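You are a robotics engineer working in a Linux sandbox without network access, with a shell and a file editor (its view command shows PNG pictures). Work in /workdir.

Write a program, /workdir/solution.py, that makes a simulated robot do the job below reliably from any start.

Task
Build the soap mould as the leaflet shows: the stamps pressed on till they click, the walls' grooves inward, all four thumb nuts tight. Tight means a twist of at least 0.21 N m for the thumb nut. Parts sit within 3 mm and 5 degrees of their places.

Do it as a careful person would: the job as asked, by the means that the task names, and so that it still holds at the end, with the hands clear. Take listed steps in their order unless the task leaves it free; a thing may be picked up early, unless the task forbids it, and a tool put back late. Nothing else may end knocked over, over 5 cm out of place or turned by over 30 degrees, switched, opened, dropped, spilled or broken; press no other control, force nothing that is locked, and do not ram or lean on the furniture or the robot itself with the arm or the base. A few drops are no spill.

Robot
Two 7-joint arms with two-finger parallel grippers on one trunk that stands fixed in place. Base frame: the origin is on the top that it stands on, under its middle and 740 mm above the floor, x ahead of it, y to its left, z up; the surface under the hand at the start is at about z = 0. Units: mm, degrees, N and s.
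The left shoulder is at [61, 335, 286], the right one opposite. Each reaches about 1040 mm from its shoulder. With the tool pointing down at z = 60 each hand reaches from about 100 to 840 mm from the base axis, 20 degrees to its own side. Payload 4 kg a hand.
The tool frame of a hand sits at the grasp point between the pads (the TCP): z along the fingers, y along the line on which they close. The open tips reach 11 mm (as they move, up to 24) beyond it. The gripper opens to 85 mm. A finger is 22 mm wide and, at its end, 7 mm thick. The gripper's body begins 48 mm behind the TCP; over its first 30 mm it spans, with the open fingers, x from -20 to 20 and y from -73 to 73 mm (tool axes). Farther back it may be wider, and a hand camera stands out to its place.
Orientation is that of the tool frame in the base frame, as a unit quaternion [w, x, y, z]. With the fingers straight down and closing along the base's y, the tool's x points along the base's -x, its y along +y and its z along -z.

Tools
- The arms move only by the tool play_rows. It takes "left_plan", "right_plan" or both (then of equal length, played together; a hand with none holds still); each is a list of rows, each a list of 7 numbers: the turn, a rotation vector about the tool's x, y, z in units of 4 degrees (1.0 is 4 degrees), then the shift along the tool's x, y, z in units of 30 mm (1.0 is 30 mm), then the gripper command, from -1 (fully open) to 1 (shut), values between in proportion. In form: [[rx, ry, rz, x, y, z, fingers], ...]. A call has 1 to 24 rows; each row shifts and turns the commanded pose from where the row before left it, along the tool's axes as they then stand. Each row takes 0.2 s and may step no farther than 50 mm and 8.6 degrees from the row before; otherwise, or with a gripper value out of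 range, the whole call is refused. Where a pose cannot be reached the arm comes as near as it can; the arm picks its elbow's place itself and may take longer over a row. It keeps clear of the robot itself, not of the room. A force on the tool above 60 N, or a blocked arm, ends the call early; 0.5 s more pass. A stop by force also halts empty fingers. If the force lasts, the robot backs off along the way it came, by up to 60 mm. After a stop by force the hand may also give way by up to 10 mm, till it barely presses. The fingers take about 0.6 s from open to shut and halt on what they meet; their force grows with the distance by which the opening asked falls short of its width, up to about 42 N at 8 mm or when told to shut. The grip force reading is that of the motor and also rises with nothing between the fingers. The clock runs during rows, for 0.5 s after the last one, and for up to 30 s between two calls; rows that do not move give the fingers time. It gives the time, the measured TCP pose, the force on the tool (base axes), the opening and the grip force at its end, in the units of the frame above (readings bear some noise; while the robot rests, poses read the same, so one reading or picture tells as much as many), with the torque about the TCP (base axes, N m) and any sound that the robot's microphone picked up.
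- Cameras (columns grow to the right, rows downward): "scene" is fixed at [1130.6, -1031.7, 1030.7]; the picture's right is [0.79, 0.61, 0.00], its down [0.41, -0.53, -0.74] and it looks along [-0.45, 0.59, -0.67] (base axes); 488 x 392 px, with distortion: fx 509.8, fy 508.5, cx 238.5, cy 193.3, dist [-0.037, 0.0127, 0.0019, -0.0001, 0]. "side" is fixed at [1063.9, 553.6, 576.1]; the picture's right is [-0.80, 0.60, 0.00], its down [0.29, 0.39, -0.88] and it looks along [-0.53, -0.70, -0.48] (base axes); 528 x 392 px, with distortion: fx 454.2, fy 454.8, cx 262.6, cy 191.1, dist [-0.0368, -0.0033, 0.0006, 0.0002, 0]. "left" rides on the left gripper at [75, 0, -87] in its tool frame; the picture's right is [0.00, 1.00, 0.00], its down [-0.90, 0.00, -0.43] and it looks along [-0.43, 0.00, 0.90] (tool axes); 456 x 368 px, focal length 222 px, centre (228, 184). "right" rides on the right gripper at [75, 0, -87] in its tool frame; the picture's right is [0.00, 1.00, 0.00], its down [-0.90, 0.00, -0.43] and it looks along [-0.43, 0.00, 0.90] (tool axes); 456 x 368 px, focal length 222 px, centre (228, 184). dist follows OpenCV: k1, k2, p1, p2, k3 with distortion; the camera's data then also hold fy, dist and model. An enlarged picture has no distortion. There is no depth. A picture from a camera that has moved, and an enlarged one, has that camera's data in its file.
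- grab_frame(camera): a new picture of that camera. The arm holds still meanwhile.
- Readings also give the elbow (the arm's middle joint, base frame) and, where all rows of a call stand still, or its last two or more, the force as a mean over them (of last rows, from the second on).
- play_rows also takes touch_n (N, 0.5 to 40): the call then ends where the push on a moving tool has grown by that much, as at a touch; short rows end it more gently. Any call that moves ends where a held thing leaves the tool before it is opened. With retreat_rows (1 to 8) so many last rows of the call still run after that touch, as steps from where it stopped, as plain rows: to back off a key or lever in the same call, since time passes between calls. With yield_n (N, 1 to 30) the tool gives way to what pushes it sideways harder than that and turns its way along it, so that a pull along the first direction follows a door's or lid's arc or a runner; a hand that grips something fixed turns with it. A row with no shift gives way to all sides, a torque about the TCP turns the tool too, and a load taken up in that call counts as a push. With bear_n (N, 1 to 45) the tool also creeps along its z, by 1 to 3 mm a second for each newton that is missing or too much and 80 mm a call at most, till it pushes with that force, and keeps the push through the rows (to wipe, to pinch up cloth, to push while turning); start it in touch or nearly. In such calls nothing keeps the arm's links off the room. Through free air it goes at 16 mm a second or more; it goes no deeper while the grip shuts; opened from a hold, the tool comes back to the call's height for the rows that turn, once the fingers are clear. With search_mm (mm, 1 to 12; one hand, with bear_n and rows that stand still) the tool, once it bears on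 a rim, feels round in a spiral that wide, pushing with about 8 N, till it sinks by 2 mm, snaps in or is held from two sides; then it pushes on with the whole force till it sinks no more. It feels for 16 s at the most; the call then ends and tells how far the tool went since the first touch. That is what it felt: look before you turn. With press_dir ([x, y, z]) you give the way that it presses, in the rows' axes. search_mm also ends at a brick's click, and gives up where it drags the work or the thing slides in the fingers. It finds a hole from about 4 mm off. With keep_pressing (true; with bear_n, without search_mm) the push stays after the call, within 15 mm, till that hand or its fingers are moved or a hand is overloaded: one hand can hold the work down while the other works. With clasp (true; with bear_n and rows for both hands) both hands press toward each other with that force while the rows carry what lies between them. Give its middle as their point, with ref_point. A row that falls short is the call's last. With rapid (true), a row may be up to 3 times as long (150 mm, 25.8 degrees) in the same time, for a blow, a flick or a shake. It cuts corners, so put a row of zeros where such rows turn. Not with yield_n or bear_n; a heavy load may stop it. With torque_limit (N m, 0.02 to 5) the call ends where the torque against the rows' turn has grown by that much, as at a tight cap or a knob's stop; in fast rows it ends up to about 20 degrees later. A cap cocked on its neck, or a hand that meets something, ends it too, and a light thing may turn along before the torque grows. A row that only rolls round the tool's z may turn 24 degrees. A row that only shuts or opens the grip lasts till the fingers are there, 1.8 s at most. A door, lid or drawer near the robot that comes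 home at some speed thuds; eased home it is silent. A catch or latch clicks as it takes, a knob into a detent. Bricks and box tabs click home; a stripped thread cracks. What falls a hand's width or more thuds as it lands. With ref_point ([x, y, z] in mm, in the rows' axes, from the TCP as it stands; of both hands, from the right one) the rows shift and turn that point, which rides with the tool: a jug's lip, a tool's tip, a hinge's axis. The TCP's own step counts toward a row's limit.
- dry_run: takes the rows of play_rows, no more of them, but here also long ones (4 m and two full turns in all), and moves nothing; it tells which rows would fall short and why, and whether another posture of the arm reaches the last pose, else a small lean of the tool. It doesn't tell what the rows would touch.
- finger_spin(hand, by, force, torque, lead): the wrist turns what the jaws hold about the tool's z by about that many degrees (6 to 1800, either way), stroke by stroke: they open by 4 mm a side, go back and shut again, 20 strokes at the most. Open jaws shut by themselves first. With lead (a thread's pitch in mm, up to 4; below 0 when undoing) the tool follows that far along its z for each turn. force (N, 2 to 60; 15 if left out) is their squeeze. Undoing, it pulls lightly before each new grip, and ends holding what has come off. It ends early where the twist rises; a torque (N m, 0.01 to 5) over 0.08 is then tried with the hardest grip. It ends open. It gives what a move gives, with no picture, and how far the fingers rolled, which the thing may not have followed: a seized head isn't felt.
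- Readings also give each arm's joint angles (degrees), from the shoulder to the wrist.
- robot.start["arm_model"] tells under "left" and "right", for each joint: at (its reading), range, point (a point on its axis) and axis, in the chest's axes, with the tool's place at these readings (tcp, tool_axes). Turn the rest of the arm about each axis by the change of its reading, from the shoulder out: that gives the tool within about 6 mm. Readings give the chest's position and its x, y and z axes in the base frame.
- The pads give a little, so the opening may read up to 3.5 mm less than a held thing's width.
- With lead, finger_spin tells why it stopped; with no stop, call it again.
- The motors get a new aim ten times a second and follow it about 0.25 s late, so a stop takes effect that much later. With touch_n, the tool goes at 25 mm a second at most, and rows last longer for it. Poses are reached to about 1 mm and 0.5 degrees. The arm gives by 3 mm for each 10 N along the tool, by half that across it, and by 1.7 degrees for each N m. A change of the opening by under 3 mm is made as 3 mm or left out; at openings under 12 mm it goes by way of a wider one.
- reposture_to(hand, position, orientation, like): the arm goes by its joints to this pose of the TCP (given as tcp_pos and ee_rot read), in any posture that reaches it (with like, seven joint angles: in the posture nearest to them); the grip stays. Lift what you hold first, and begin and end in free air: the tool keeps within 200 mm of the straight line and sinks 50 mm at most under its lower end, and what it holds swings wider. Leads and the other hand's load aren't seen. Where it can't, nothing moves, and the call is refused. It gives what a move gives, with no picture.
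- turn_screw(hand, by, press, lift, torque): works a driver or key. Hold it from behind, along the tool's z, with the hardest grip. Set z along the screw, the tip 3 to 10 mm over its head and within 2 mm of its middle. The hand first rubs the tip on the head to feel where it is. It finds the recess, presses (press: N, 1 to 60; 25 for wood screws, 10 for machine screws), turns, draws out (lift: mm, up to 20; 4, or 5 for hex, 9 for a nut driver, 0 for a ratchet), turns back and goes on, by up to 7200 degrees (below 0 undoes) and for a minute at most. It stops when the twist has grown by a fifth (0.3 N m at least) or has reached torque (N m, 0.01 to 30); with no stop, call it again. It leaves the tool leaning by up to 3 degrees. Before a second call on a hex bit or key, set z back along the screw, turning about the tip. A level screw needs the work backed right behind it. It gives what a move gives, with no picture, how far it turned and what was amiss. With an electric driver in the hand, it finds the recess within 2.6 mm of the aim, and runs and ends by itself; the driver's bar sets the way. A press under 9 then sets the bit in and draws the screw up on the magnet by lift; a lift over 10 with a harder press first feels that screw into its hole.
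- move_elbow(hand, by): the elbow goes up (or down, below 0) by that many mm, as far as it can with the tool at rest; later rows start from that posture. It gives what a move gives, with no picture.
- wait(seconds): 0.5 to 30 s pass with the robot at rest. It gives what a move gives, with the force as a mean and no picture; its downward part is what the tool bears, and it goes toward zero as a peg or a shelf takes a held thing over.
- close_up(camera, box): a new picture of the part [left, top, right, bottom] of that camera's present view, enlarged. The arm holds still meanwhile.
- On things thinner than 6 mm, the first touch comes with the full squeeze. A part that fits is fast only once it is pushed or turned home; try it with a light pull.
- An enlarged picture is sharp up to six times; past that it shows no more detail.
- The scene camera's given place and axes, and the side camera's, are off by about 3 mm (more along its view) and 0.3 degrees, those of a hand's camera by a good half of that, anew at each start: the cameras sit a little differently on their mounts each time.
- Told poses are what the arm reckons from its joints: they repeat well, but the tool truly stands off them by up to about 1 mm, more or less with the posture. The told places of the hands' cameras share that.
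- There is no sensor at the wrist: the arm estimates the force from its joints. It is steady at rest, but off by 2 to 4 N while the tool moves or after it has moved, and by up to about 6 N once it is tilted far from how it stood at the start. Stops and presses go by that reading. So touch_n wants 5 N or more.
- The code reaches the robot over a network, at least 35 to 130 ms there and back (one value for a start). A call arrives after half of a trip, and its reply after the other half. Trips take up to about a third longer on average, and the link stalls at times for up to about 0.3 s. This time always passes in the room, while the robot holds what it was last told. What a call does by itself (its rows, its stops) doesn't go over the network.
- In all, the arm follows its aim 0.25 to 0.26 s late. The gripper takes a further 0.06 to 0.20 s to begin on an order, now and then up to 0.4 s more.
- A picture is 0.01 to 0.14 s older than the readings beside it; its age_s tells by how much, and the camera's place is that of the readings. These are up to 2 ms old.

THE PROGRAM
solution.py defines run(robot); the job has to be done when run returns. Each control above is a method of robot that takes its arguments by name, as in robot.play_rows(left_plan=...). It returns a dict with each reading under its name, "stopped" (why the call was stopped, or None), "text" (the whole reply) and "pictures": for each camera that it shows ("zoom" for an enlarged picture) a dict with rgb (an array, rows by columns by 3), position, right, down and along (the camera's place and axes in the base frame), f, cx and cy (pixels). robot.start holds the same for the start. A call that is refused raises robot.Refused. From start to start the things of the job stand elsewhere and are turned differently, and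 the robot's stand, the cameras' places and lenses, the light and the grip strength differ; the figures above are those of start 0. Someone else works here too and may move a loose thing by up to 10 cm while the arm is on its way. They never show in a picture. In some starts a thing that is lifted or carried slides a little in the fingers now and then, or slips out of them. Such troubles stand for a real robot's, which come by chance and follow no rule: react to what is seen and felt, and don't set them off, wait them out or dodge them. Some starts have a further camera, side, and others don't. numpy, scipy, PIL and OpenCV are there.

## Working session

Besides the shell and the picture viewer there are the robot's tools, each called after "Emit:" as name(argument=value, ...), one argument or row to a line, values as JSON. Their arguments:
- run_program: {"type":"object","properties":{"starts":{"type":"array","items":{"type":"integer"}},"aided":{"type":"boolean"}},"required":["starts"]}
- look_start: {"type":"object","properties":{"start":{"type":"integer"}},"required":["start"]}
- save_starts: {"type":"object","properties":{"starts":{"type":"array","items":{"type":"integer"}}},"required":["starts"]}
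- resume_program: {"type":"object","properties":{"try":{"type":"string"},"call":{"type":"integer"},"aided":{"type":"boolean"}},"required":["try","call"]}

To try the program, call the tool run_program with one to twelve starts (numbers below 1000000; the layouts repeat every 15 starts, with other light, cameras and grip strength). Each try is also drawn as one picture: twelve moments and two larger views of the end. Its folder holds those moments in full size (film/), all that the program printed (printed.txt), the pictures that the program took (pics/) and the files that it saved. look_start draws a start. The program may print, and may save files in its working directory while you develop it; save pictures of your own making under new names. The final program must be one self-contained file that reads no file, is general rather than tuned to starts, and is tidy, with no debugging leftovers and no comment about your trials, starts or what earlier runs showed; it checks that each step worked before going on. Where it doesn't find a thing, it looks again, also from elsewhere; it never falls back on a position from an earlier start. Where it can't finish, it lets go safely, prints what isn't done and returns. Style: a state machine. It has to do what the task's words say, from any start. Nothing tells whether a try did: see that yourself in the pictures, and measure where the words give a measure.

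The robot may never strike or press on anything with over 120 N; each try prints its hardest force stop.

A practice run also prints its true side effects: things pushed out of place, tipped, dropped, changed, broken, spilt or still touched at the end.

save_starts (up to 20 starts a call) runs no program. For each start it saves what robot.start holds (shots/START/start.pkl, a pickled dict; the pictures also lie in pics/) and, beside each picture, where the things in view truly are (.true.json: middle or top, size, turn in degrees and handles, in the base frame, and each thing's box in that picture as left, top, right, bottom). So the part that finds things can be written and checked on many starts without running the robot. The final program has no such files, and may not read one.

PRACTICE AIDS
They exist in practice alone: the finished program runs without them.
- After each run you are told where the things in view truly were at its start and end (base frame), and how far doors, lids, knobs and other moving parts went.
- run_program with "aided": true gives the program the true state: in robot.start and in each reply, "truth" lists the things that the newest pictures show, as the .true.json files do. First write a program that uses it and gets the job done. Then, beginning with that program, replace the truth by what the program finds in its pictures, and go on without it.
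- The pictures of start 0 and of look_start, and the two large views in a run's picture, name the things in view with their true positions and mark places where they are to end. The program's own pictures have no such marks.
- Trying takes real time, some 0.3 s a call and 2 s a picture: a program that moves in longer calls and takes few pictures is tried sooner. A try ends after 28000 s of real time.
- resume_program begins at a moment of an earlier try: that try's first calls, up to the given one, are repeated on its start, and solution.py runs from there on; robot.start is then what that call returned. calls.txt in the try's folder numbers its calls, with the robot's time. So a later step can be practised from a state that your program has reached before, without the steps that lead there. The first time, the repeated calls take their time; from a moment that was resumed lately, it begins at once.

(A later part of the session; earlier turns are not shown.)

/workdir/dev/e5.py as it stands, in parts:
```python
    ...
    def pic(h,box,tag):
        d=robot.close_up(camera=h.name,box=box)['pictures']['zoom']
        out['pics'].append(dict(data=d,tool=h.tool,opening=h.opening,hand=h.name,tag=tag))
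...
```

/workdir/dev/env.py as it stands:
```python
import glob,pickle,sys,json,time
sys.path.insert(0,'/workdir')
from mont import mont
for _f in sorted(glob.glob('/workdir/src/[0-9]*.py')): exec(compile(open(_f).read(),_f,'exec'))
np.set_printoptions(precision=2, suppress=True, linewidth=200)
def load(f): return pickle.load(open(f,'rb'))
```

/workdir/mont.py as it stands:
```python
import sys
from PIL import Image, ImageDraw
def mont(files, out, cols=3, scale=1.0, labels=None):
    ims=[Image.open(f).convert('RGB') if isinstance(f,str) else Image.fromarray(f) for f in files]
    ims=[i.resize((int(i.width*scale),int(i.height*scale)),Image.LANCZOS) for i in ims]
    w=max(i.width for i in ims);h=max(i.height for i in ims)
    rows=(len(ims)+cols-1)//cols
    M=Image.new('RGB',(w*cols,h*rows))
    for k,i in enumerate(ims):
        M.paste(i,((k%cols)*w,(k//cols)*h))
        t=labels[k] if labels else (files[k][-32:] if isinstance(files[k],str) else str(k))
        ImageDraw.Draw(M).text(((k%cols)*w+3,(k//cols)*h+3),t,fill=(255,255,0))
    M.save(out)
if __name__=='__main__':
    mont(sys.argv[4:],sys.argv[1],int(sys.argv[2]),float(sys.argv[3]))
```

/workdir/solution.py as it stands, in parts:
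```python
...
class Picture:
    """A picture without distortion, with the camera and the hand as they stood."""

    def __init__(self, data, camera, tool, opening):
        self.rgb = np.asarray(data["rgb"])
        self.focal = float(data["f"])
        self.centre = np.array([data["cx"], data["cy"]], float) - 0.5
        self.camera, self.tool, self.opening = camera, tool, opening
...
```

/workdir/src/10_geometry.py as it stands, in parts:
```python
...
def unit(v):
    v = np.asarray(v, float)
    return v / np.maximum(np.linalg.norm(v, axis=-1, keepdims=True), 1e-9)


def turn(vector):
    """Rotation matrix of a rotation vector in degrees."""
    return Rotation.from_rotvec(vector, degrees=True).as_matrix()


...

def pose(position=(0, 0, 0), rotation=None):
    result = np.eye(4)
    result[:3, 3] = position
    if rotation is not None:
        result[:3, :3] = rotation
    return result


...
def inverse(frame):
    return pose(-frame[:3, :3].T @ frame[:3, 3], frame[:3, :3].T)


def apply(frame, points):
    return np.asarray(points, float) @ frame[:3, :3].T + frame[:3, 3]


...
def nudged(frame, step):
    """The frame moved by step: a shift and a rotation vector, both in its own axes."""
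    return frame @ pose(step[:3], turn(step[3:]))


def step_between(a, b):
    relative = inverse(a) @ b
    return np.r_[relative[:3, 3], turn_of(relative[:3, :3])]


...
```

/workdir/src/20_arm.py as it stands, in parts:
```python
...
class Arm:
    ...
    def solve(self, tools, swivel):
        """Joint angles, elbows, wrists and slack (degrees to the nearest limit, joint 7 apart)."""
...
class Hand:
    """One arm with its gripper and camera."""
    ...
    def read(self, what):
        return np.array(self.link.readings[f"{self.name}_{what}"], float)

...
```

View /workdir/v/a.png

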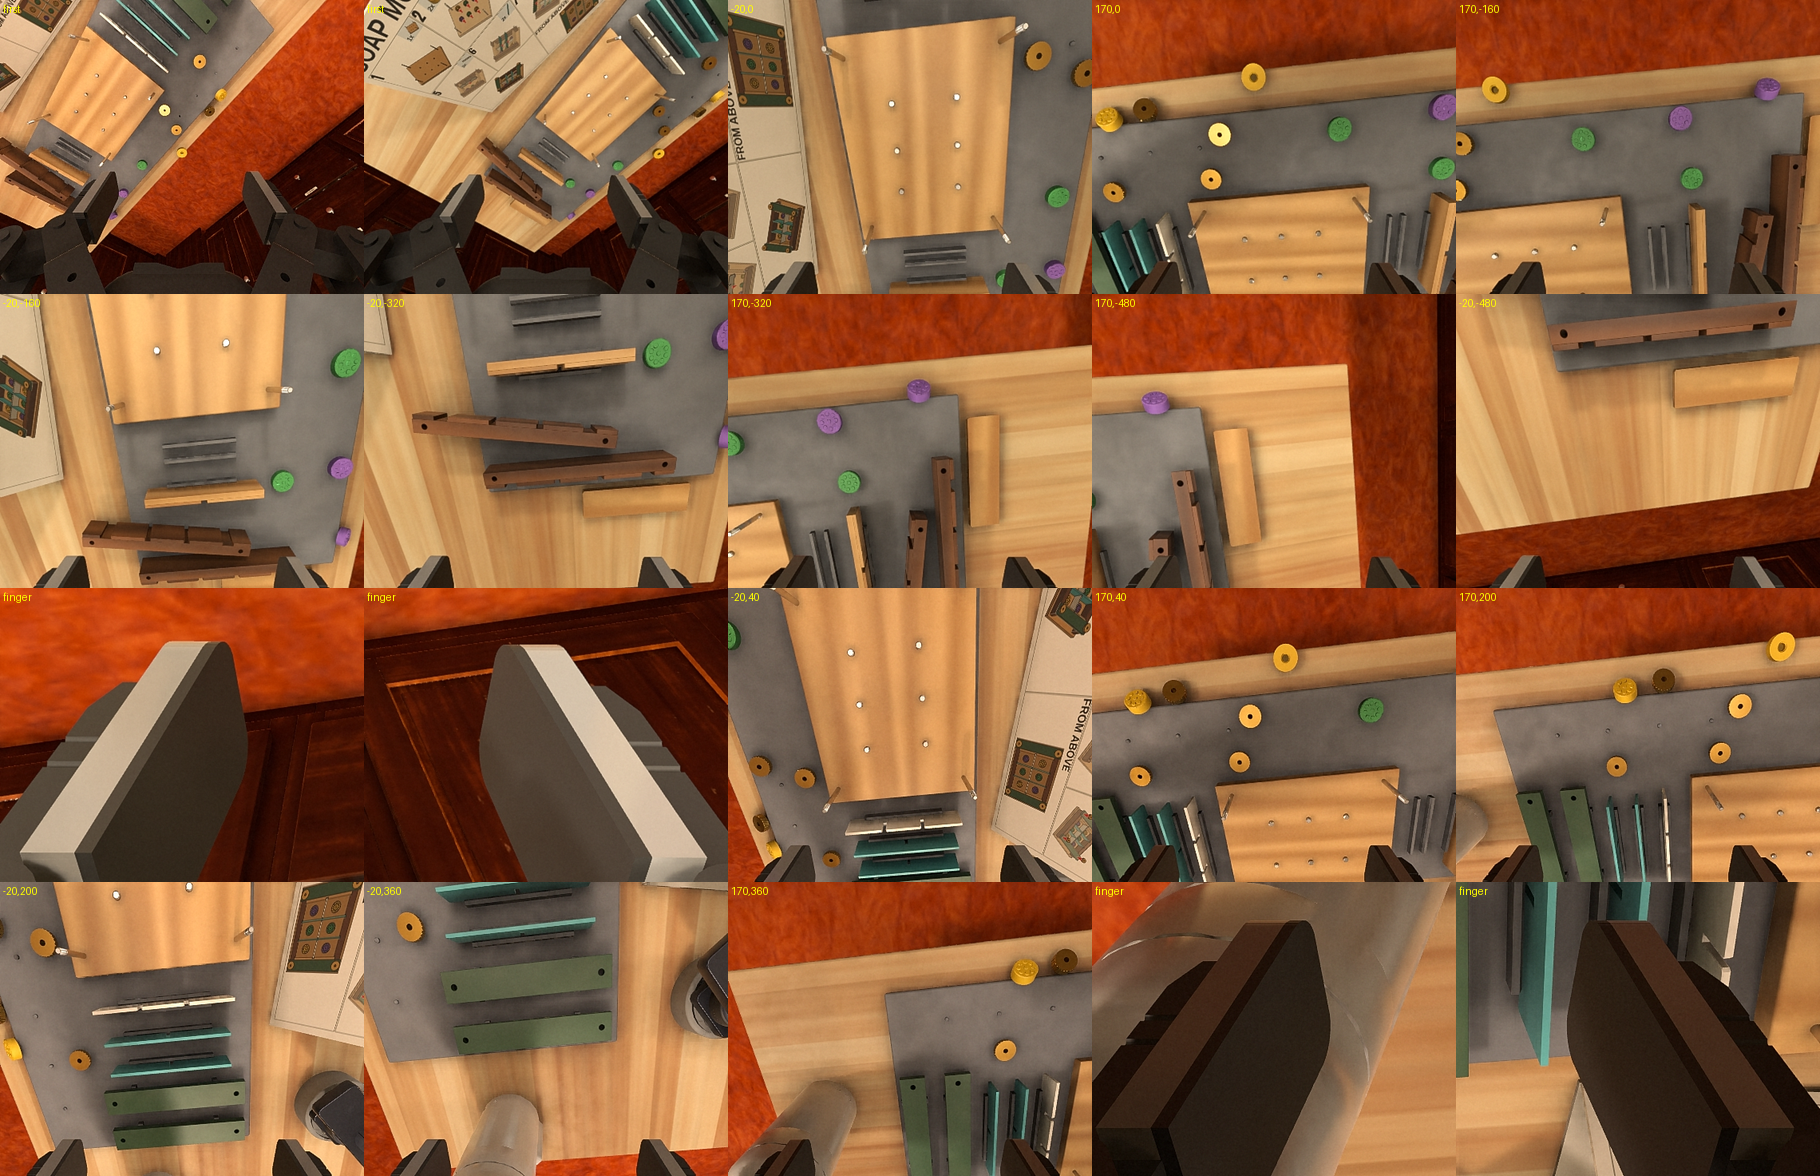

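```bash
cd /workdir
cat > src/30_picture.py <<'E'

# ---------------------------------------------------------------- pictures

def camera_pose(data):
    axes = np.array([data["right"], data["down"], data["along"]], float).T
    return pose(data["position"], Rotation.from_matrix(axes).as_matrix())


def lookup(image, pixels):
    """Values of an image at pixel positions of any shape, zero outside."""
    flat = np.asarray(pixels, np.float32).reshape(-1, 2)
    grid = np.zeros((-(-max(len(flat), 1) // 1024) * 1024, 2), np.float32)
    grid[:len(flat)] = flat
    values = cv2.remap(image, grid.reshape(-1, 1024, 2), None, cv2.INTER_LINEAR)
    return values.reshape(len(grid), -1)[:len(flat)].reshape(pixels.shape[:-1] + image.shape[2:])


class Picture:
    """A picture without distortion, with the camera and the hand as they stood."""

    def __init__(self, data, camera, tool, opening):
        self.rgb = np.asarray(data["rgb"])
        self.focal = float(data["f"])
        self.centre = np.array([data["cx"], data["cy"]], float) - 0.5
        self.size = np.array(self.rgb.shape[1::-1], float)
        self.camera, self.tool, self.opening = camera, tool, opening
        smooth = cv2.GaussianBlur(self.rgb.astype(np.float32), (0, 0), 0.9)
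        level = cv2.GaussianBlur(smooth.mean(2), (0, 0), 4)[..., None] + 40
        self.slope_u = cv2.Scharr(smooth, cv2.CV_32F, 1, 0, scale=1 / 32) / level
        self.slope_v = cv2.Scharr(smooth, cv2.CV_32F, 0, 1, scale=1 / 32) / level

    @property
    def eye(self):
        return self.camera[:3, 3]

    def project(self, points):
        """Pixels and depths of points."""
        local = apply(inverse(self.camera), points)
        depth = np.maximum(local[..., 2], 1.0)
        return self.centre + self.focal * local[..., :2] / depth[..., None], depth

    def holds(self, pixels, margin=2):
        return ((pixels >= margin) & (pixels <= self.size - 1 - margin)).all(-1)

    def rays(self, pixels):
        flat = (np.asarray(pixels, float) - self.centre) / self.focal
        return unit(np.concatenate([flat, np.ones_like(flat[..., :1])], -1) @ self.camera[:3, :3].T)

    def edge_strength(self, pixels, normals):
        """Relative change of colour across the normals, less the change along the edge."""
        du, dv = lookup(self.slope_u, pixels), lookup(self.slope_v, pixels)
        across = du * normals[..., :1] + dv * normals[..., 1:]
        along = dv * normals[..., :1] - du * normals[..., 1:]
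        return np.sqrt((across ** 2).sum(-1)), np.sqrt((along ** 2).sum(-1))

E
cat > src/40_shapes.py <<'E'

# ---------------------------------------------------------------- shapes

class Shape:
    """Boxes (low, high) and upright drums (x, y, radius, foot, top), with the edges to look for."""

    def __init__(self, boxes=(), drums=(), lines=(), rings=(), spacing=3.0):
        self.boxes = np.array(boxes, float).reshape(-1, 2, 3)
        self.drums = np.array(drums, float).reshape(-1, 5)
        self.spacing = spacing
        points, tangents = [np.zeros((0, 3))], [np.zeros((0, 3))]
        for a, b in np.array(lines, float).reshape(-1, 2, 3):
            count = max(2, round(np.linalg.norm(b - a) / spacing))
            points.append(a + (b - a) * ((np.arange(count) + 0.5) / count)[:, None])
            tangents.append(np.tile(unit(b - a), (count, 1)))
        for x, y, z, radius in rings:
            angles = np.linspace(0, 2 * np.pi, max(14, round(2 * np.pi * radius / spacing)), endpoint=False)
            outward = np.stack([np.cos(angles), np.sin(angles), 0 * angles], 1)
            points.append([x, y, z] + radius * outward)
            tangents.append(np.cross(Z, outward))
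        self.points, self.tangents = np.concatenate(points), np.concatenate(tangents)
        corners = [*self.boxes.reshape(-1, 3)]
        for x, y, radius, foot, top in self.drums:
            corners += [(x - radius, y - radius, foot), (x + radius, y + radius, top)]
        self.low, self.high = np.min(corners, 0), np.max(corners, 0)

    def edges(self, eye):
        """Points on the edges that an eye (in the shape's frame) sees, and their directions."""
        points, tangents = [self.points], [self.tangents]
        for x, y, radius, foot, top in self.drums:
            toward = eye[:2] - (x, y)
            if np.linalg.norm(toward) < 0.2 * abs(eye[2] - top) + radius:
                continue
            count = max(2, round((top - foot) / self.spacing))
            heights = foot + (top - foot) * (np.arange(count) + 0.5) / count
            for side in (-1, 1):
                angle = math.atan2(toward[1], toward[0]) + side * math.acos(radius / np.linalg.norm(toward))
                points.append([x + radius * math.cos(angle), y + radius * math.sin(angle), 0] + heights[:, None] * Z)
                tangents.append(np.tile(Z, (count, 1)))
        points, tangents = np.concatenate(points), np.concatenate(tangents)
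        seen = ~self.hides(points, eye, -0.15)
        return points[seen], tangents[seen]

    def hides(self, points, eye, grow=0.0):
        """Whether the shape, grown a little, lies between each point and the eye."""
        way = eye - points
        way = np.where(np.abs(way) < 1e-6, 1e-6, way)[:, None]
        start = points[:, None]
        hidden = np.zeros(len(points), bool)
        if len(self.boxes):
            a, b = (self.boxes[:, 0] - grow - start) / way, (self.boxes[:, 1] + grow - start) / way
            enter, leave = np.minimum(a, b).max(-1), np.maximum(a, b).min(-1)
            hidden |= ((leave > np.maximum(enter, 0)) & (enter < 1)).any(1)
        if len(self.drums):
            offset = start[..., :2] - self.drums[:, :2]
            speed = (way[..., :2] ** 2).sum(-1)
            nearest = -(offset * way[..., :2]).sum(-1) / speed
            half = nearest ** 2 - ((offset ** 2).sum(-1) - (self.drums[:, 2] + grow) ** 2) / speed
            root = np.sqrt(np.maximum(half, 0))
            a = (self.drums[:, 3] - grow - start[..., 2]) / way[..., 2]
            b = (self.drums[:, 4] + grow - start[..., 2]) / way[..., 2]
            enter, leave = np.maximum(nearest - root, np.minimum(a, b)), np.minimum(nearest + root, np.maximum(a, b))
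            hidden |= ((half > 0) & (leave > np.maximum(enter, 0)) & (enter < 1)).any(1)
        return hidden

    def distance(self, points):
        """Distance of each point from the shape, below 0 inside."""
        points = points[..., None, :]
        gaps = [np.maximum(self.boxes[:, 0] - points, points - self.boxes[:, 1])]
        radial = np.linalg.norm(points[..., :2] - self.drums[:, :2], axis=-1) - self.drums[:, 2]
        axial = np.maximum(self.drums[:, 3] - points[..., 2], points[..., 2] - self.drums[:, 4])
        gaps.append(np.stack([radial, axial, np.full_like(axial, -1e3)], -1))
        gaps = np.concatenate(gaps, -2)
        return (np.linalg.norm(np.maximum(gaps, 0), axis=-1) + np.minimum(gaps.max(-1), 0)).min(-1)

    def skin(self, spacing):
        """Points spread over the faces of all boxes and drums."""
        points = []
        for low, high in self.boxes:
            ticks = [np.linspace(a, b, max(2, math.ceil((b - a) / spacing) + 1)) for a, b in zip(low, high)]
            grid = np.stack(np.meshgrid(*ticks), -1).reshape(-1, 3)
            points.append(grid[((grid == low) | (grid == high)).any(1)])
        for x, y, radius, foot, top in self.drums:
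            levels = np.linspace(foot, top, max(2, math.ceil((top - foot) / spacing) + 1))
            circles = [(radius, z) for z in levels]
            circles += [(r, z) for r in np.arange(radius - spacing, 0, -spacing) for z in (foot, top)]
            for r, z in circles:
                angles = np.linspace(0, 2 * np.pi, max(6, round(2 * np.pi * r / spacing)), endpoint=False)
                points.append(np.stack([x + r * np.cos(angles), y + r * np.sin(angles), z + 0 * angles], 1))
        return np.concatenate(points)


def box_lines(low, high):
    corners = list(itertools.product(*zip(low, high)))
    return [(a, b) for a, b in itertools.combinations(corners, 2) if sum(p != q for p, q in zip(a, b)) == 1]


def wall_shape(half_length, half_thickness, depth, grooves, holes=()):
    """A wall with grooves (middle, width) down its +y face; they flare at the top."""
    back, face, floor, top = -half_thickness, half_thickness, half_thickness - depth, 22.5
    body = ((-half_length, back, -top), (half_length, floor, top))
    boxes = [body]
    lines = [line for line in box_lines(*body) if line[0][1] == back]
    cuts = [-half_length] + [m + s * w / 2 for m, w in grooves for s in (-1, 1)] + [half_length]
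    for left, right in zip(cuts[::2], cuts[1::2]):
        boxes.append(((left, floor - 1, -top), (right, face, top - 0.1)))
        flared = [x if abs(x) == half_length else x + s * GROOVE_FLARE for x, s in ((left, 1), (right, -1))]
        for z, ends in ((-top, (left, right)), (top, flared)):
            lines.append(((ends[0], face, z), (ends[1], face, z)))
            lines += [((x, floor + 0.6, z), (x, face - 0.6, z)) for x in ends]
        lines += [((x, face, -top), (x, face, top - GROOVE_FLARE)) for x in (left, right)]
    for middle, width in grooves:
        lines += [((middle - width / 2, floor, z), (middle + width / 2, floor, z)) for z in (-top, top)]
    rings = [(x, (back + floor) / 2, z, 3.6) for x in holes for z in (-top, top)]
    return Shape(boxes, lines=lines, rings=rings)


def divider_shape(half_length, notches, side):
    """A divider with notches in its upper (side 1) or lower (side -1) half."""
    cuts = [-half_length] + [m + s * SLOT / 2 for m in notches for s in (-1, 1)] + [half_length]
    spine = ((-half_length, -2, min(0, -21 * side)), (half_length, 2, max(0, -21 * side)))
    boxes, lines = [spine], [line for line in box_lines(*spine) if line[0][2] or line[1][2]]
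    for left, right in zip(cuts[::2], cuts[1::2]):
        tooth = ((left, -2, min(-side, 21 * side)), (right, 2, max(-side, 21 * side)))
        boxes.append(tooth)
        lines += [line for line in box_lines(*tooth) if max(abs(line[0][2]), abs(line[1][2])) > 1]
    return Shape(boxes, lines=lines)


def tip_reach(opening):
    """How far the finger tips reach beyond the TCP."""
    return -29.4 + 0.935 * math.sqrt(57.15 ** 2 - (opening / 2 - 5.1) ** 2)


def gripper_shape(opening):
    half, tip = opening / 2, tip_reach(opening)
    boxes = [((-20, -45, -80), (20, 45, -48)), ((45, -24, -125), (98, 24, -72)), ((-80, -30, -135), (-35, 30, -70))]
    for side in (-1, 1):
        for x, inner, outer, back, front in ((11, half, half + 7.5, tip - 37.5, tip),
                                             (8, half + 7, half + 14, tip - 40, tip - 6),
                                             (14, half - 1, half + 24, tip - 58, tip - 37.5),
                                             (20, min(half, 8), 52 + opening / 4, -78, tip - 56)):
            ys = sorted((side * inner, side * outer))
            boxes.append(((-x, ys[0], back), (x, ys[1], front)))
    return Shape(boxes, [(0, 0, 47, -330, -78)])


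GROOVE_FLARE, SLOT = 1.5, 5.3
MAT_TOP, BASE_TOP, PEG_TOP, ROD_TOP = 14.0, 30.0, 36.0, 105.0
MAT_LOW, MAT_HIGH = (-115.0, -395.0, 0.0), (225.0, 395.0, MAT_TOP)
PEGS = [(x, y) for x in (-39.0, 39.0) for y in (-56.0, 0.0, 56.0)]
RODS = [(x, y) for x in (-89.0, 89.0) for y in (-108.0, 108.0)]
PLATE = ((-105.0, -130.0, MAT_TOP), (105.0, 130.0, BASE_TOP))
BAR_BOX = ((-102, -18, -6), (102, 18, 6))

BASE = Shape([PLATE], [(x, y, 3, BASE_TOP, ROD_TOP - 1) for x, y in RODS],
             [line for line in box_lines(*PLATE) if line[0][2] == line[1][2] == BASE_TOP],
             [(x, y, PEG_TOP, 3) for x, y in PEGS] + [(x, y, ROD_TOP, 2) for x, y in RODS], spacing=5)
MAT = Shape([(MAT_LOW, MAT_HIGH)], lines=[line for line in box_lines(MAT_LOW, MAT_HIGH) if line[0][2]], spacing=10)
LONG_WALL = wall_shape(122, 10.5, 5, [(-88, 13.4), (-28, SLOT), (28, SLOT), (88, 13.4)], (-108, 108))
SHORT_WALL = wall_shape(79.5, 6, 4, [(0, SLOT)])
LONG_DIVIDER = divider_shape(85, (-28, 28), 1)
CROSS_DIVIDER = divider_shape(79.5, (0,), -1)
BAR = Shape([BAR_BOX], lines=box_lines(*BAR_BOX), rings=[(x, 0, z, 3.8) for x in (-89, 89) for z in (-6, 6)])
STAMP = Shape(drums=[(0, 0, 15, -6, 6)], rings=[(0, 0, -6, 15), (0, 0, 6, 15), (0, 0, -6, 6)], spacing=2)
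NUT = Shape(drums=[(0, 0, 15, -5, 5), (0, 0, 8, -13, -4.5)], spacing=2,
            rings=[(0, 0, 5, 15), (0, 0, -5, 15), (0, 0, 5, 3.3), (0, 0, -13, 8), (0, 0, -13, 4.8)])

E
cat > src/50_fitting.py <<'E'

# ---------------------------------------------------------------- fitting shapes to pictures

CLEAR_EDGE = 0.03


def seen_edges(shape, place, picture, others):
    """Edge points of a placed shape that the picture shows, in the shape's frame."""
    points, tangents = shape.edges(apply(inverse(place), picture.eye))
    world = apply(place, points)
    seen = picture.holds(picture.project(world)[0], 4)
    points, tangents, world = points[seen], tangents[seen], world[seen]
    for other, where in [(gripper_shape(picture.opening), picture.tool), *others]:
        if not len(points):
            break
        back = inverse(where)
        seen = ~other.hides(apply(back, world), apply(back, picture.eye), 1.0 if where is picture.tool else -0.5)
        points, tangents, world = points[seen], tangents[seen], world[seen]
    return points, tangents


def edge_geometry(points, tangents, place, picture):
    """Pixels, edge normals, pixels per mm, and how a step of the shape moves each along its normal."""
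    relative = inverse(picture.camera) @ place
    local = apply(relative, points)
    ray = local / local[:, 2:]
    plane = np.cross(ray, tangents @ relative[:3, :3].T)
    plane /= np.maximum(np.linalg.norm(plane[:, :2], axis=1, keepdims=True), 1e-9)
    scale = picture.focal / local[:, 2]
    push = plane @ relative[:3, :3] * scale[:, None]
    jacobian = np.concatenate([push, np.radians(np.cross(points, push))], 1)
    return picture.centre + picture.focal * ray[:, :2], plane[:, :2], scale, jacobian


def nearest_edges(picture, pixels, normals, reach):
    """For each pixel the offset along its normal to the likeliest edge within reach, and its merit."""
    steps = np.arange(-math.ceil(reach.max()) - 1, math.ceil(reach.max()) + 2)
    sideways = normals[:, ::-1] * (1, -1)
    spots = pixels[:, None] + steps[:, None] * normals[:, None]
    across, along = np.mean([picture.edge_strength(spots + s * sideways[:, None], normals[:, None])
                             for s in (-1.0, 1.0)], 0)
    before, middle, after = across[:, :-2], across[:, 1:-1], across[:, 2:]
    strength = np.maximum(middle - along[:, 1:-1] - 0.004, 0)
    merit = strength / (strength + CLEAR_EDGE) * (middle >= before) * (middle > after)
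    best = (merit * np.exp(-1.5 * (steps[1:-1] / reach[:, None]) ** 2)).argmax(1)
    pick = np.arange(len(best)), best
    between = 0.5 * (before - after)[pick] / np.minimum((before - 2 * middle + after)[pick], -1e-9)
    return steps[1:-1][best] + np.clip(between, -0.5, 0.5), merit[pick]


def fit_edges(shape, start, pictures, others=(), reach=3.0, doubt=(5, 5, 5, 5, 5, 5), rounds=7):
    """Moves a shape till its edges lie on those in the pictures.

    doubt tells how far the start may be off, along and about the shape's axes.
    """
    place, prior = start, 1 / np.array(doubt, float) ** 2
    for turn_number, span in enumerate(np.geomspace(reach, min(reach, 0.5), rounds)):
        if turn_number in (0, rounds // 2):
            views = [(picture, *seen_edges(shape, place, picture, others)) for picture in pictures]
            views = [view for view in views if len(view[1])]
        if not views:
            break
        rows = []
        for picture, points, tangents in views:
            pixels, normals, scale, jacobian = edge_geometry(points, tangents, place, picture)
            limit = np.clip(span * scale, 1.5, 40)
            offsets, merit = nearest_edges(picture, pixels, normals, limit)
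            rows.append(np.column_stack([jacobian, offsets, merit / (1 + (0.3 * scale) ** 2), limit]))
        rows = np.concatenate(rows)
        jacobian, offsets, merit, limit = rows[:, :6], rows[:, 6], rows[:, 7], rows[:, 8]
        drift, step = step_between(start, place), np.zeros(6)
        for width in (0.8, 0.5, 0.35):
            weight = merit / (1 + ((offsets - jacobian @ step) / (width * limit)) ** 2) ** 2
            step = np.linalg.solve(jacobian.T * weight @ jacobian + np.diag(prior),
                                   jacobian.T @ (weight * offsets) - prior * drift)
        place = nudged(place, step)
    return place


def edge_support(shape, place, pictures, others=(), slack=0.4):
    """The share (0 to 1) of a placed shape's edges that the pictures bear out, and their number."""
    marks = [np.zeros(0)]
    for picture in pictures:
        points, tangents = seen_edges(shape, place, picture, others)
        if len(points):
            pixels, normals, scale, _ = edge_geometry(points, tangents, place, picture)
            limit = np.maximum(slack * scale, 1.0)
            offsets, merit = nearest_edges(picture, pixels, normals, limit)
            marks.append(np.minimum(1.8 * merit, 1) * np.exp(-0.5 * (offsets / limit) ** 2))
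    marks = np.concatenate(marks)
    return marks.sum() / (len(marks) + 5), len(marks)

E
cat >> dev/env.py <<'E'
def survey(run):
    d=load(f'/workdir/runs/{run}/survey.pkl')
    for p in d['pics']: p['pic']=Picture(p['data'],camera_pose(p['data']),p['tool'],p['opening'])
    b=[t for t in d['truth'] if 'base' in t['name']][0]
    d['kit']=pose(np.array(b['centre'])*[1,1,0],turn(Z*(b['yaw']-90)))
    return d
def draw(pic,items,scale=1,others=()):
    im=cv2.resize(pic.rgb,None,fx=scale,fy=scale,interpolation=cv2.INTER_CUBIC)
    for k,(sh,T) in enumerate(items):
        pts,_=seen_edges(sh,T,pic,others); uv=(pic.project(apply(T,pts))[0]+.5)*scale-.5
        for u,v in np.round(uv).astype(int): im[max(v,0):v+1+(scale>1),max(u,0):u+1+(scale>1)]=[(255,0,255),(0,255,255),(0,0,255)][k%3]
    return im
def rawpic(f):
    d=load(f); C=camera_pose(d); return Picture(d,C,C@inverse(pose([75,0,-87],turn([-20,-20,88.45]))),85)
RUNS=[f'008_start{s}' for s in (0,7,8,9,12,13)]
E
cat > /tmp/t1.py <<'E'
exec(open('/workdir/dev/env.py').read())
for run in RUNS[:3]:
    d=survey(run); kit=d['kit']
    for p in d['pics']:
        if p['tag'] in('-20,0','-20,40','first','170,0','170,40'):
            t=time.time()
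            T=fit_edges(BASE,kit,[p['pic']],reach=6,doubt=(9,9,9,3,3,3),rounds=9)
            print(run,p['hand'],p['tag'],step_between(kit,T),np.array(edge_support(BASE,T,[p['pic']])),round(time.time()-t,2))
E
python3 /tmp/t1.py
```

```text
008_start0 left first [0. 0. 0. 0. 0. 0.] [0. 0.] 0.0
008_start0 right first [0. 0. 0. 0. 0. 0.] [0. 0.] 0.0
008_start0 right -20,0 [0. 0. 0. 0. 0. 0.] [0. 0.] 0.0
008_start0 right 170,0 [0. 0. 0. 0. 0. 0.] [0. 0.] 0.0
008_start0 left -20,40 [0. 0. 0. 0. 0. 0.] [0. 0.] 0.0
008_start0 left 170,40 [0. 0. 0. 0. 0. 0.] [0. 0.] 0.0
008_start7 left first [0. 0. 0. 0. 0. 0.] [0. 0.] 0.0
008_start7 right first [0. 0. 0. 0. 0. 0.] [0. 0.] 0.0
008_start7 right -20,0 [0. 0. 0. 0. 0. 0.] [0. 0.] 0.0
008_start7 right 170,0 [0. 0. 0. 0. 0. 0.] [0. 0.] 0.0
008_start7 left -20,40 [0. 0. 0. 0. 0. 0.] [0. 0.] 0.0
008_start7 left 170,40 [0. 0. 0. 0. 0. 0.] [0. 0.] 0.0
008_start8 left first [0. 0. 0. 0. 0. 0.] [0. 0.] 0.0
008_start8 right first [0. 0. 0. 0. 0. 0.] [0. 0.] 0.0
008_start8 right -20,0 [0. 0. 0. 0. 0. 0.] [0. 0.] 0.0
008_start8 right 170,0 [0. 0. 0. 0. 0. 0.] [0. 0.] 0.0
008_start8 left -20,40 [0. 0. 0. 0. 0. 0.] [0. 0.] 0.0
008_start8 left 170,40 [0. 0. 0. 0. 0. 0.] [0. 0.] 0.0
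```

```bash
cd /workdir; python3 - <<'E'
s=open('src/40_shapes.py').read()
s=s.replace('''def gripper_shape(opening):
    half, tip = opening / 2, tip_reach(opening)
    boxes = [((-20, -45, -80), (20, 45, -48)), ((45, -24, -125), (98, 24, -72)), ((-80, -30, -135), (-35, 30, -70))]
''','''def gripper_shape(opening, with_camera=False):
    half, tip = opening / 2, tip_reach(opening)
    boxes = [((-20, -45, -80), (20, 45, -48))]
    if with_camera:
        boxes += [((45, -24, -125), (98, 24, -72)), ((-80, -30, -135), (-35, 30, -70))]
''')
open('src/40_shapes.py','w').write(s)
E
cat >> /tmp/t1.py <<'E'
ims=[]
for k in ('3a','3b','3c','4d','6b','5c'):
    p=rawpic(f'runs/006_start5/p{k}.pkl'); T=fit_edges(BASE,pose([469,17,0],turn(Z*-5)),[rawpic(f'runs/006_start5/p{k[0]}{j}.pkl') for j in 'abcde'],reach=4,doubt=(9,9,9,3,3,3),rounds=9)
    ims.append(draw(p,[(BASE,T)],1))
mont(ims,'v/a.png',3)
E
python3 /tmp/t1.py
```

```text
008_start0 left first [-3.92  1.8  -2.53 -0.11  0.39  0.08] [  0.82 405.  ] 0.01
008_start0 right first [ 3.   -2.62  2.34 -0.31  0.15  0.11] [  0.81 413.  ] 0.01
008_start0 right -20,0 [-2.65 -3.17  1.4  -0.32  0.27  0.18] [  0.87 443.  ] 0.01
008_start0 right 170,0 [2.92 1.81 2.47 0.62 0.17 0.02] [  0.57 286.  ] 0.01
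008_start0 left -20,40 [-4.29  0.49 -2.97  0.23  0.1   0.12] [  0.9 332. ] 0.01
008_start0 left 170,40 [-2.42 -2.4  -1.74  0.    0.62  0.18] [  0.8 275. ] 0.01
008_start7 left first [-4.25  2.92  1.03 -0.18  0.21  0.25] [  0.79 444.  ] 0.01
008_start7 right first [-1.44  1.   -1.64  0.31  0.32  0.44] [  0.78 414.  ] 0.01
008_start7 right -20,0 [-1.14 -1.   -2.44 -0.11  0.1   0.44] [  0.85 443.  ] 0.01
008_start7 right 170,0 [-3.38 -0.5  -1.33 -0.12  0.57  0.37] [  0.83 288.  ] 0.01
008_start7 left -20,40 [-4.72 -0.79  0.73  0.22  0.22  0.18] [  0.93 314.  ] 0.01
008_start7 left 170,40 [-1.01 -3.1   2.23 -0.06  0.55  0.15] [  0.81 270.  ] 0.01
008_start8 left first [ 2.63  1.08  1.51 -0.22 -0.5   0.01] [  0.75 412.  ] 0.01
008_start8 right first [ 0.04 -2.42  2.   -0.42 -0.26 -0.34] [  0.8 411. ] 0.01
008_start8 right -20,0 [-1.45 -0.89  2.64 -0.36  0.   -0.25] [  0.88 443.  ] 0.01
008_start8 right 170,0 [-1.46  1.73  3.5   0.11  0.58 -0.27] [  0.83 286.  ] 0.01
008_start8 left -20,40 [-1.08  1.21  1.17  0.14 -0.08 -0.07] [  0.87 317.  ] 0.01
008_start8 left 170,40 [-0.22 -1.42  1.49 -0.02  0.21 -0.12] [  0.78 277.  ] 0.01
```

View /workdir/v/a.png

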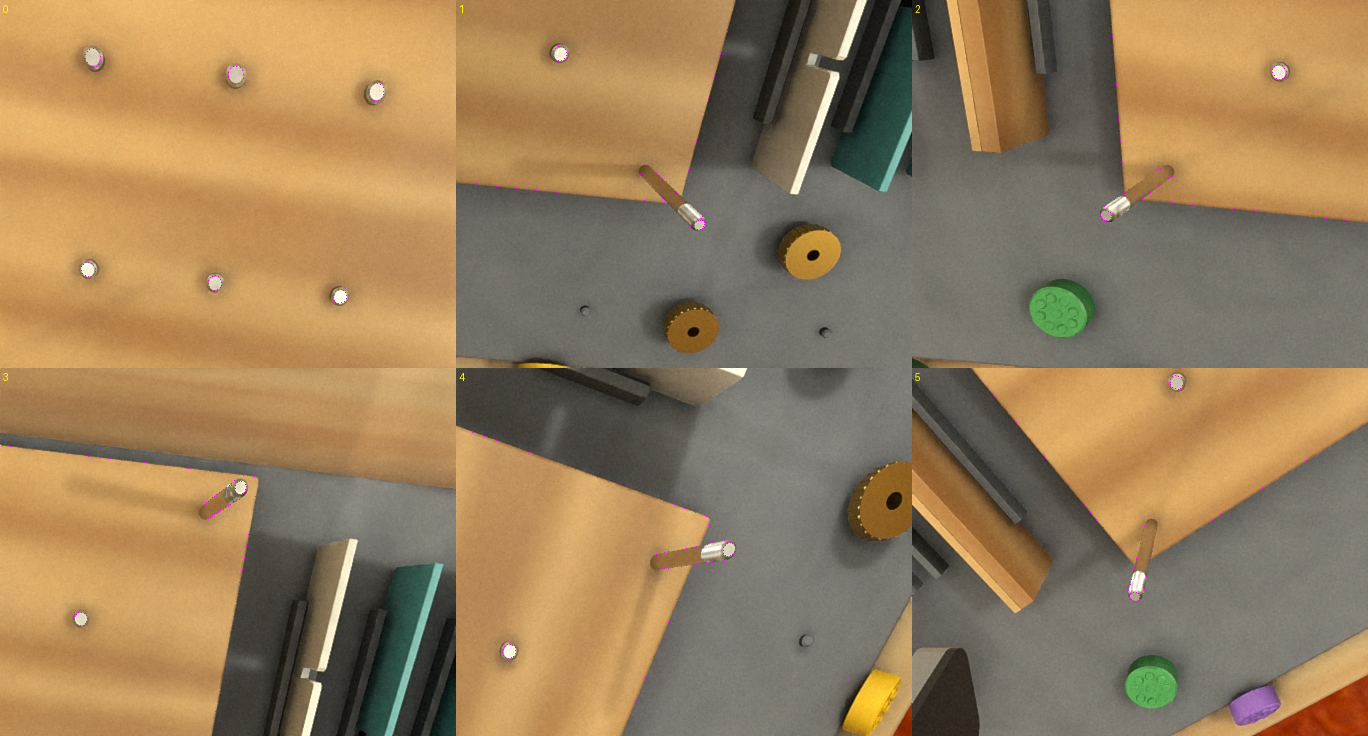

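```bash
cd /workdir && ls -la src dev runs && cat build.sh
```

```text
dev:
total 44
drwxr-xr-x  2 agent agent 4096 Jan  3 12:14 .
drwxr-xr-x 10 agent agent 4096 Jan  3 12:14 ..
-rw-r--r--  1 agent agent  804 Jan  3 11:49 e1.py
-rw-r--r--  1 agent agent  974 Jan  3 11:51 e2.py
-rw-r--r--  1 agent agent  900 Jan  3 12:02 e3.py
-rw-r--r--  1 agent agent 1815 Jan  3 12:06 e4.py
-rw-r--r--  1 agent agent 2142 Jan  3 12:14 e5.py
-rw-r--r--  1 agent agent 1156 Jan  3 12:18 env.py
-rw-r--r--  1 agent agent 1846 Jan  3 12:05 geo.py
-rw-r--r--  1 agent agent 2419 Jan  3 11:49 lib0.py
-rw-r--r--  1 agent agent  211 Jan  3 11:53 pm.py

runs:
total 84
drwxr-xr-x 21 agent agent 4096 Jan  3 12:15 .
drwxr-xr-x 10 agent agent 4096 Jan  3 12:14 ..
drwxr-xr-x  3 agent agent 4096 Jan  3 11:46 002_start14
drwxr-xr-x  4 agent agent 4096 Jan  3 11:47 003_start14
drwxr-xr-x  4 agent agent 4096 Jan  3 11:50 004_start14
drwxr-xr-x  4 agent agent 4096 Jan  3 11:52 005_start0
drwxr-xr-x  4 agent agent 4096 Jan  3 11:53 005_start1
drwxr-xr-x  4 agent agent 4096 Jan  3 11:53 005_start11
drwxr-xr-x  4 agent agent 4096 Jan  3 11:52 005_start3
drwxr-xr-x  4 agent agent 4096 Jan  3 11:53 005_start5
drwxr-xr-x  4 agent agent 4096 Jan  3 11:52 005_start6
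drwxr-xr-x  4 agent agent 4096 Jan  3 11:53 005_start8
drwxr-xr-x  4 agent agent 4096 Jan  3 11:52 005_start9
drwxr-xr-x  4 agent agent 4096 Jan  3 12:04 006_start5
drwxr-xr-x  4 agent agent 4096 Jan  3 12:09 007_start14
drwxr-xr-x  4 agent agent 4096 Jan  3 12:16 008_start0
drwxr-xr-x  4 agent agent 4096 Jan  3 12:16 008_start12
drwxr-xr-x  4 agent agent 4096 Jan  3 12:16 008_start13
drwxr-xr-x  4 agent agent 4096 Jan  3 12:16 008_start7
drwxr-xr-x  4 agent agent 4096 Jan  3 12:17 008_start8
drwxr-xr-x  4 agent agent 4096 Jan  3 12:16 008_start9

src:
total 48
drwxr-xr-x  2 agent agent 4096 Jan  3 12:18 .
drwxr-xr-x 10 agent agent 4096 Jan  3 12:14 ..
-rw-r--r--  1 agent agent  395 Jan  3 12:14 00_head.py
-rw-r--r--  1 agent agent 1999 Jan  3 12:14 10_geometry.py
-rw-r--r--  1 agent agent 6983 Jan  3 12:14 20_arm.py
-rw-r--r--  1 agent agent 2508 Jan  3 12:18 30_picture.py
-rw-r--r--  1 agent agent 9946 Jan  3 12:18 40_shapes.py
-rw-r--r--  1 agent agent 4827 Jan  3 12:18 50_fitting.py
#!/bin/bash
cd /workdir; cat src/[0-9]*.py "$@" > solution.py; python3 -m py_compile solution.py
```

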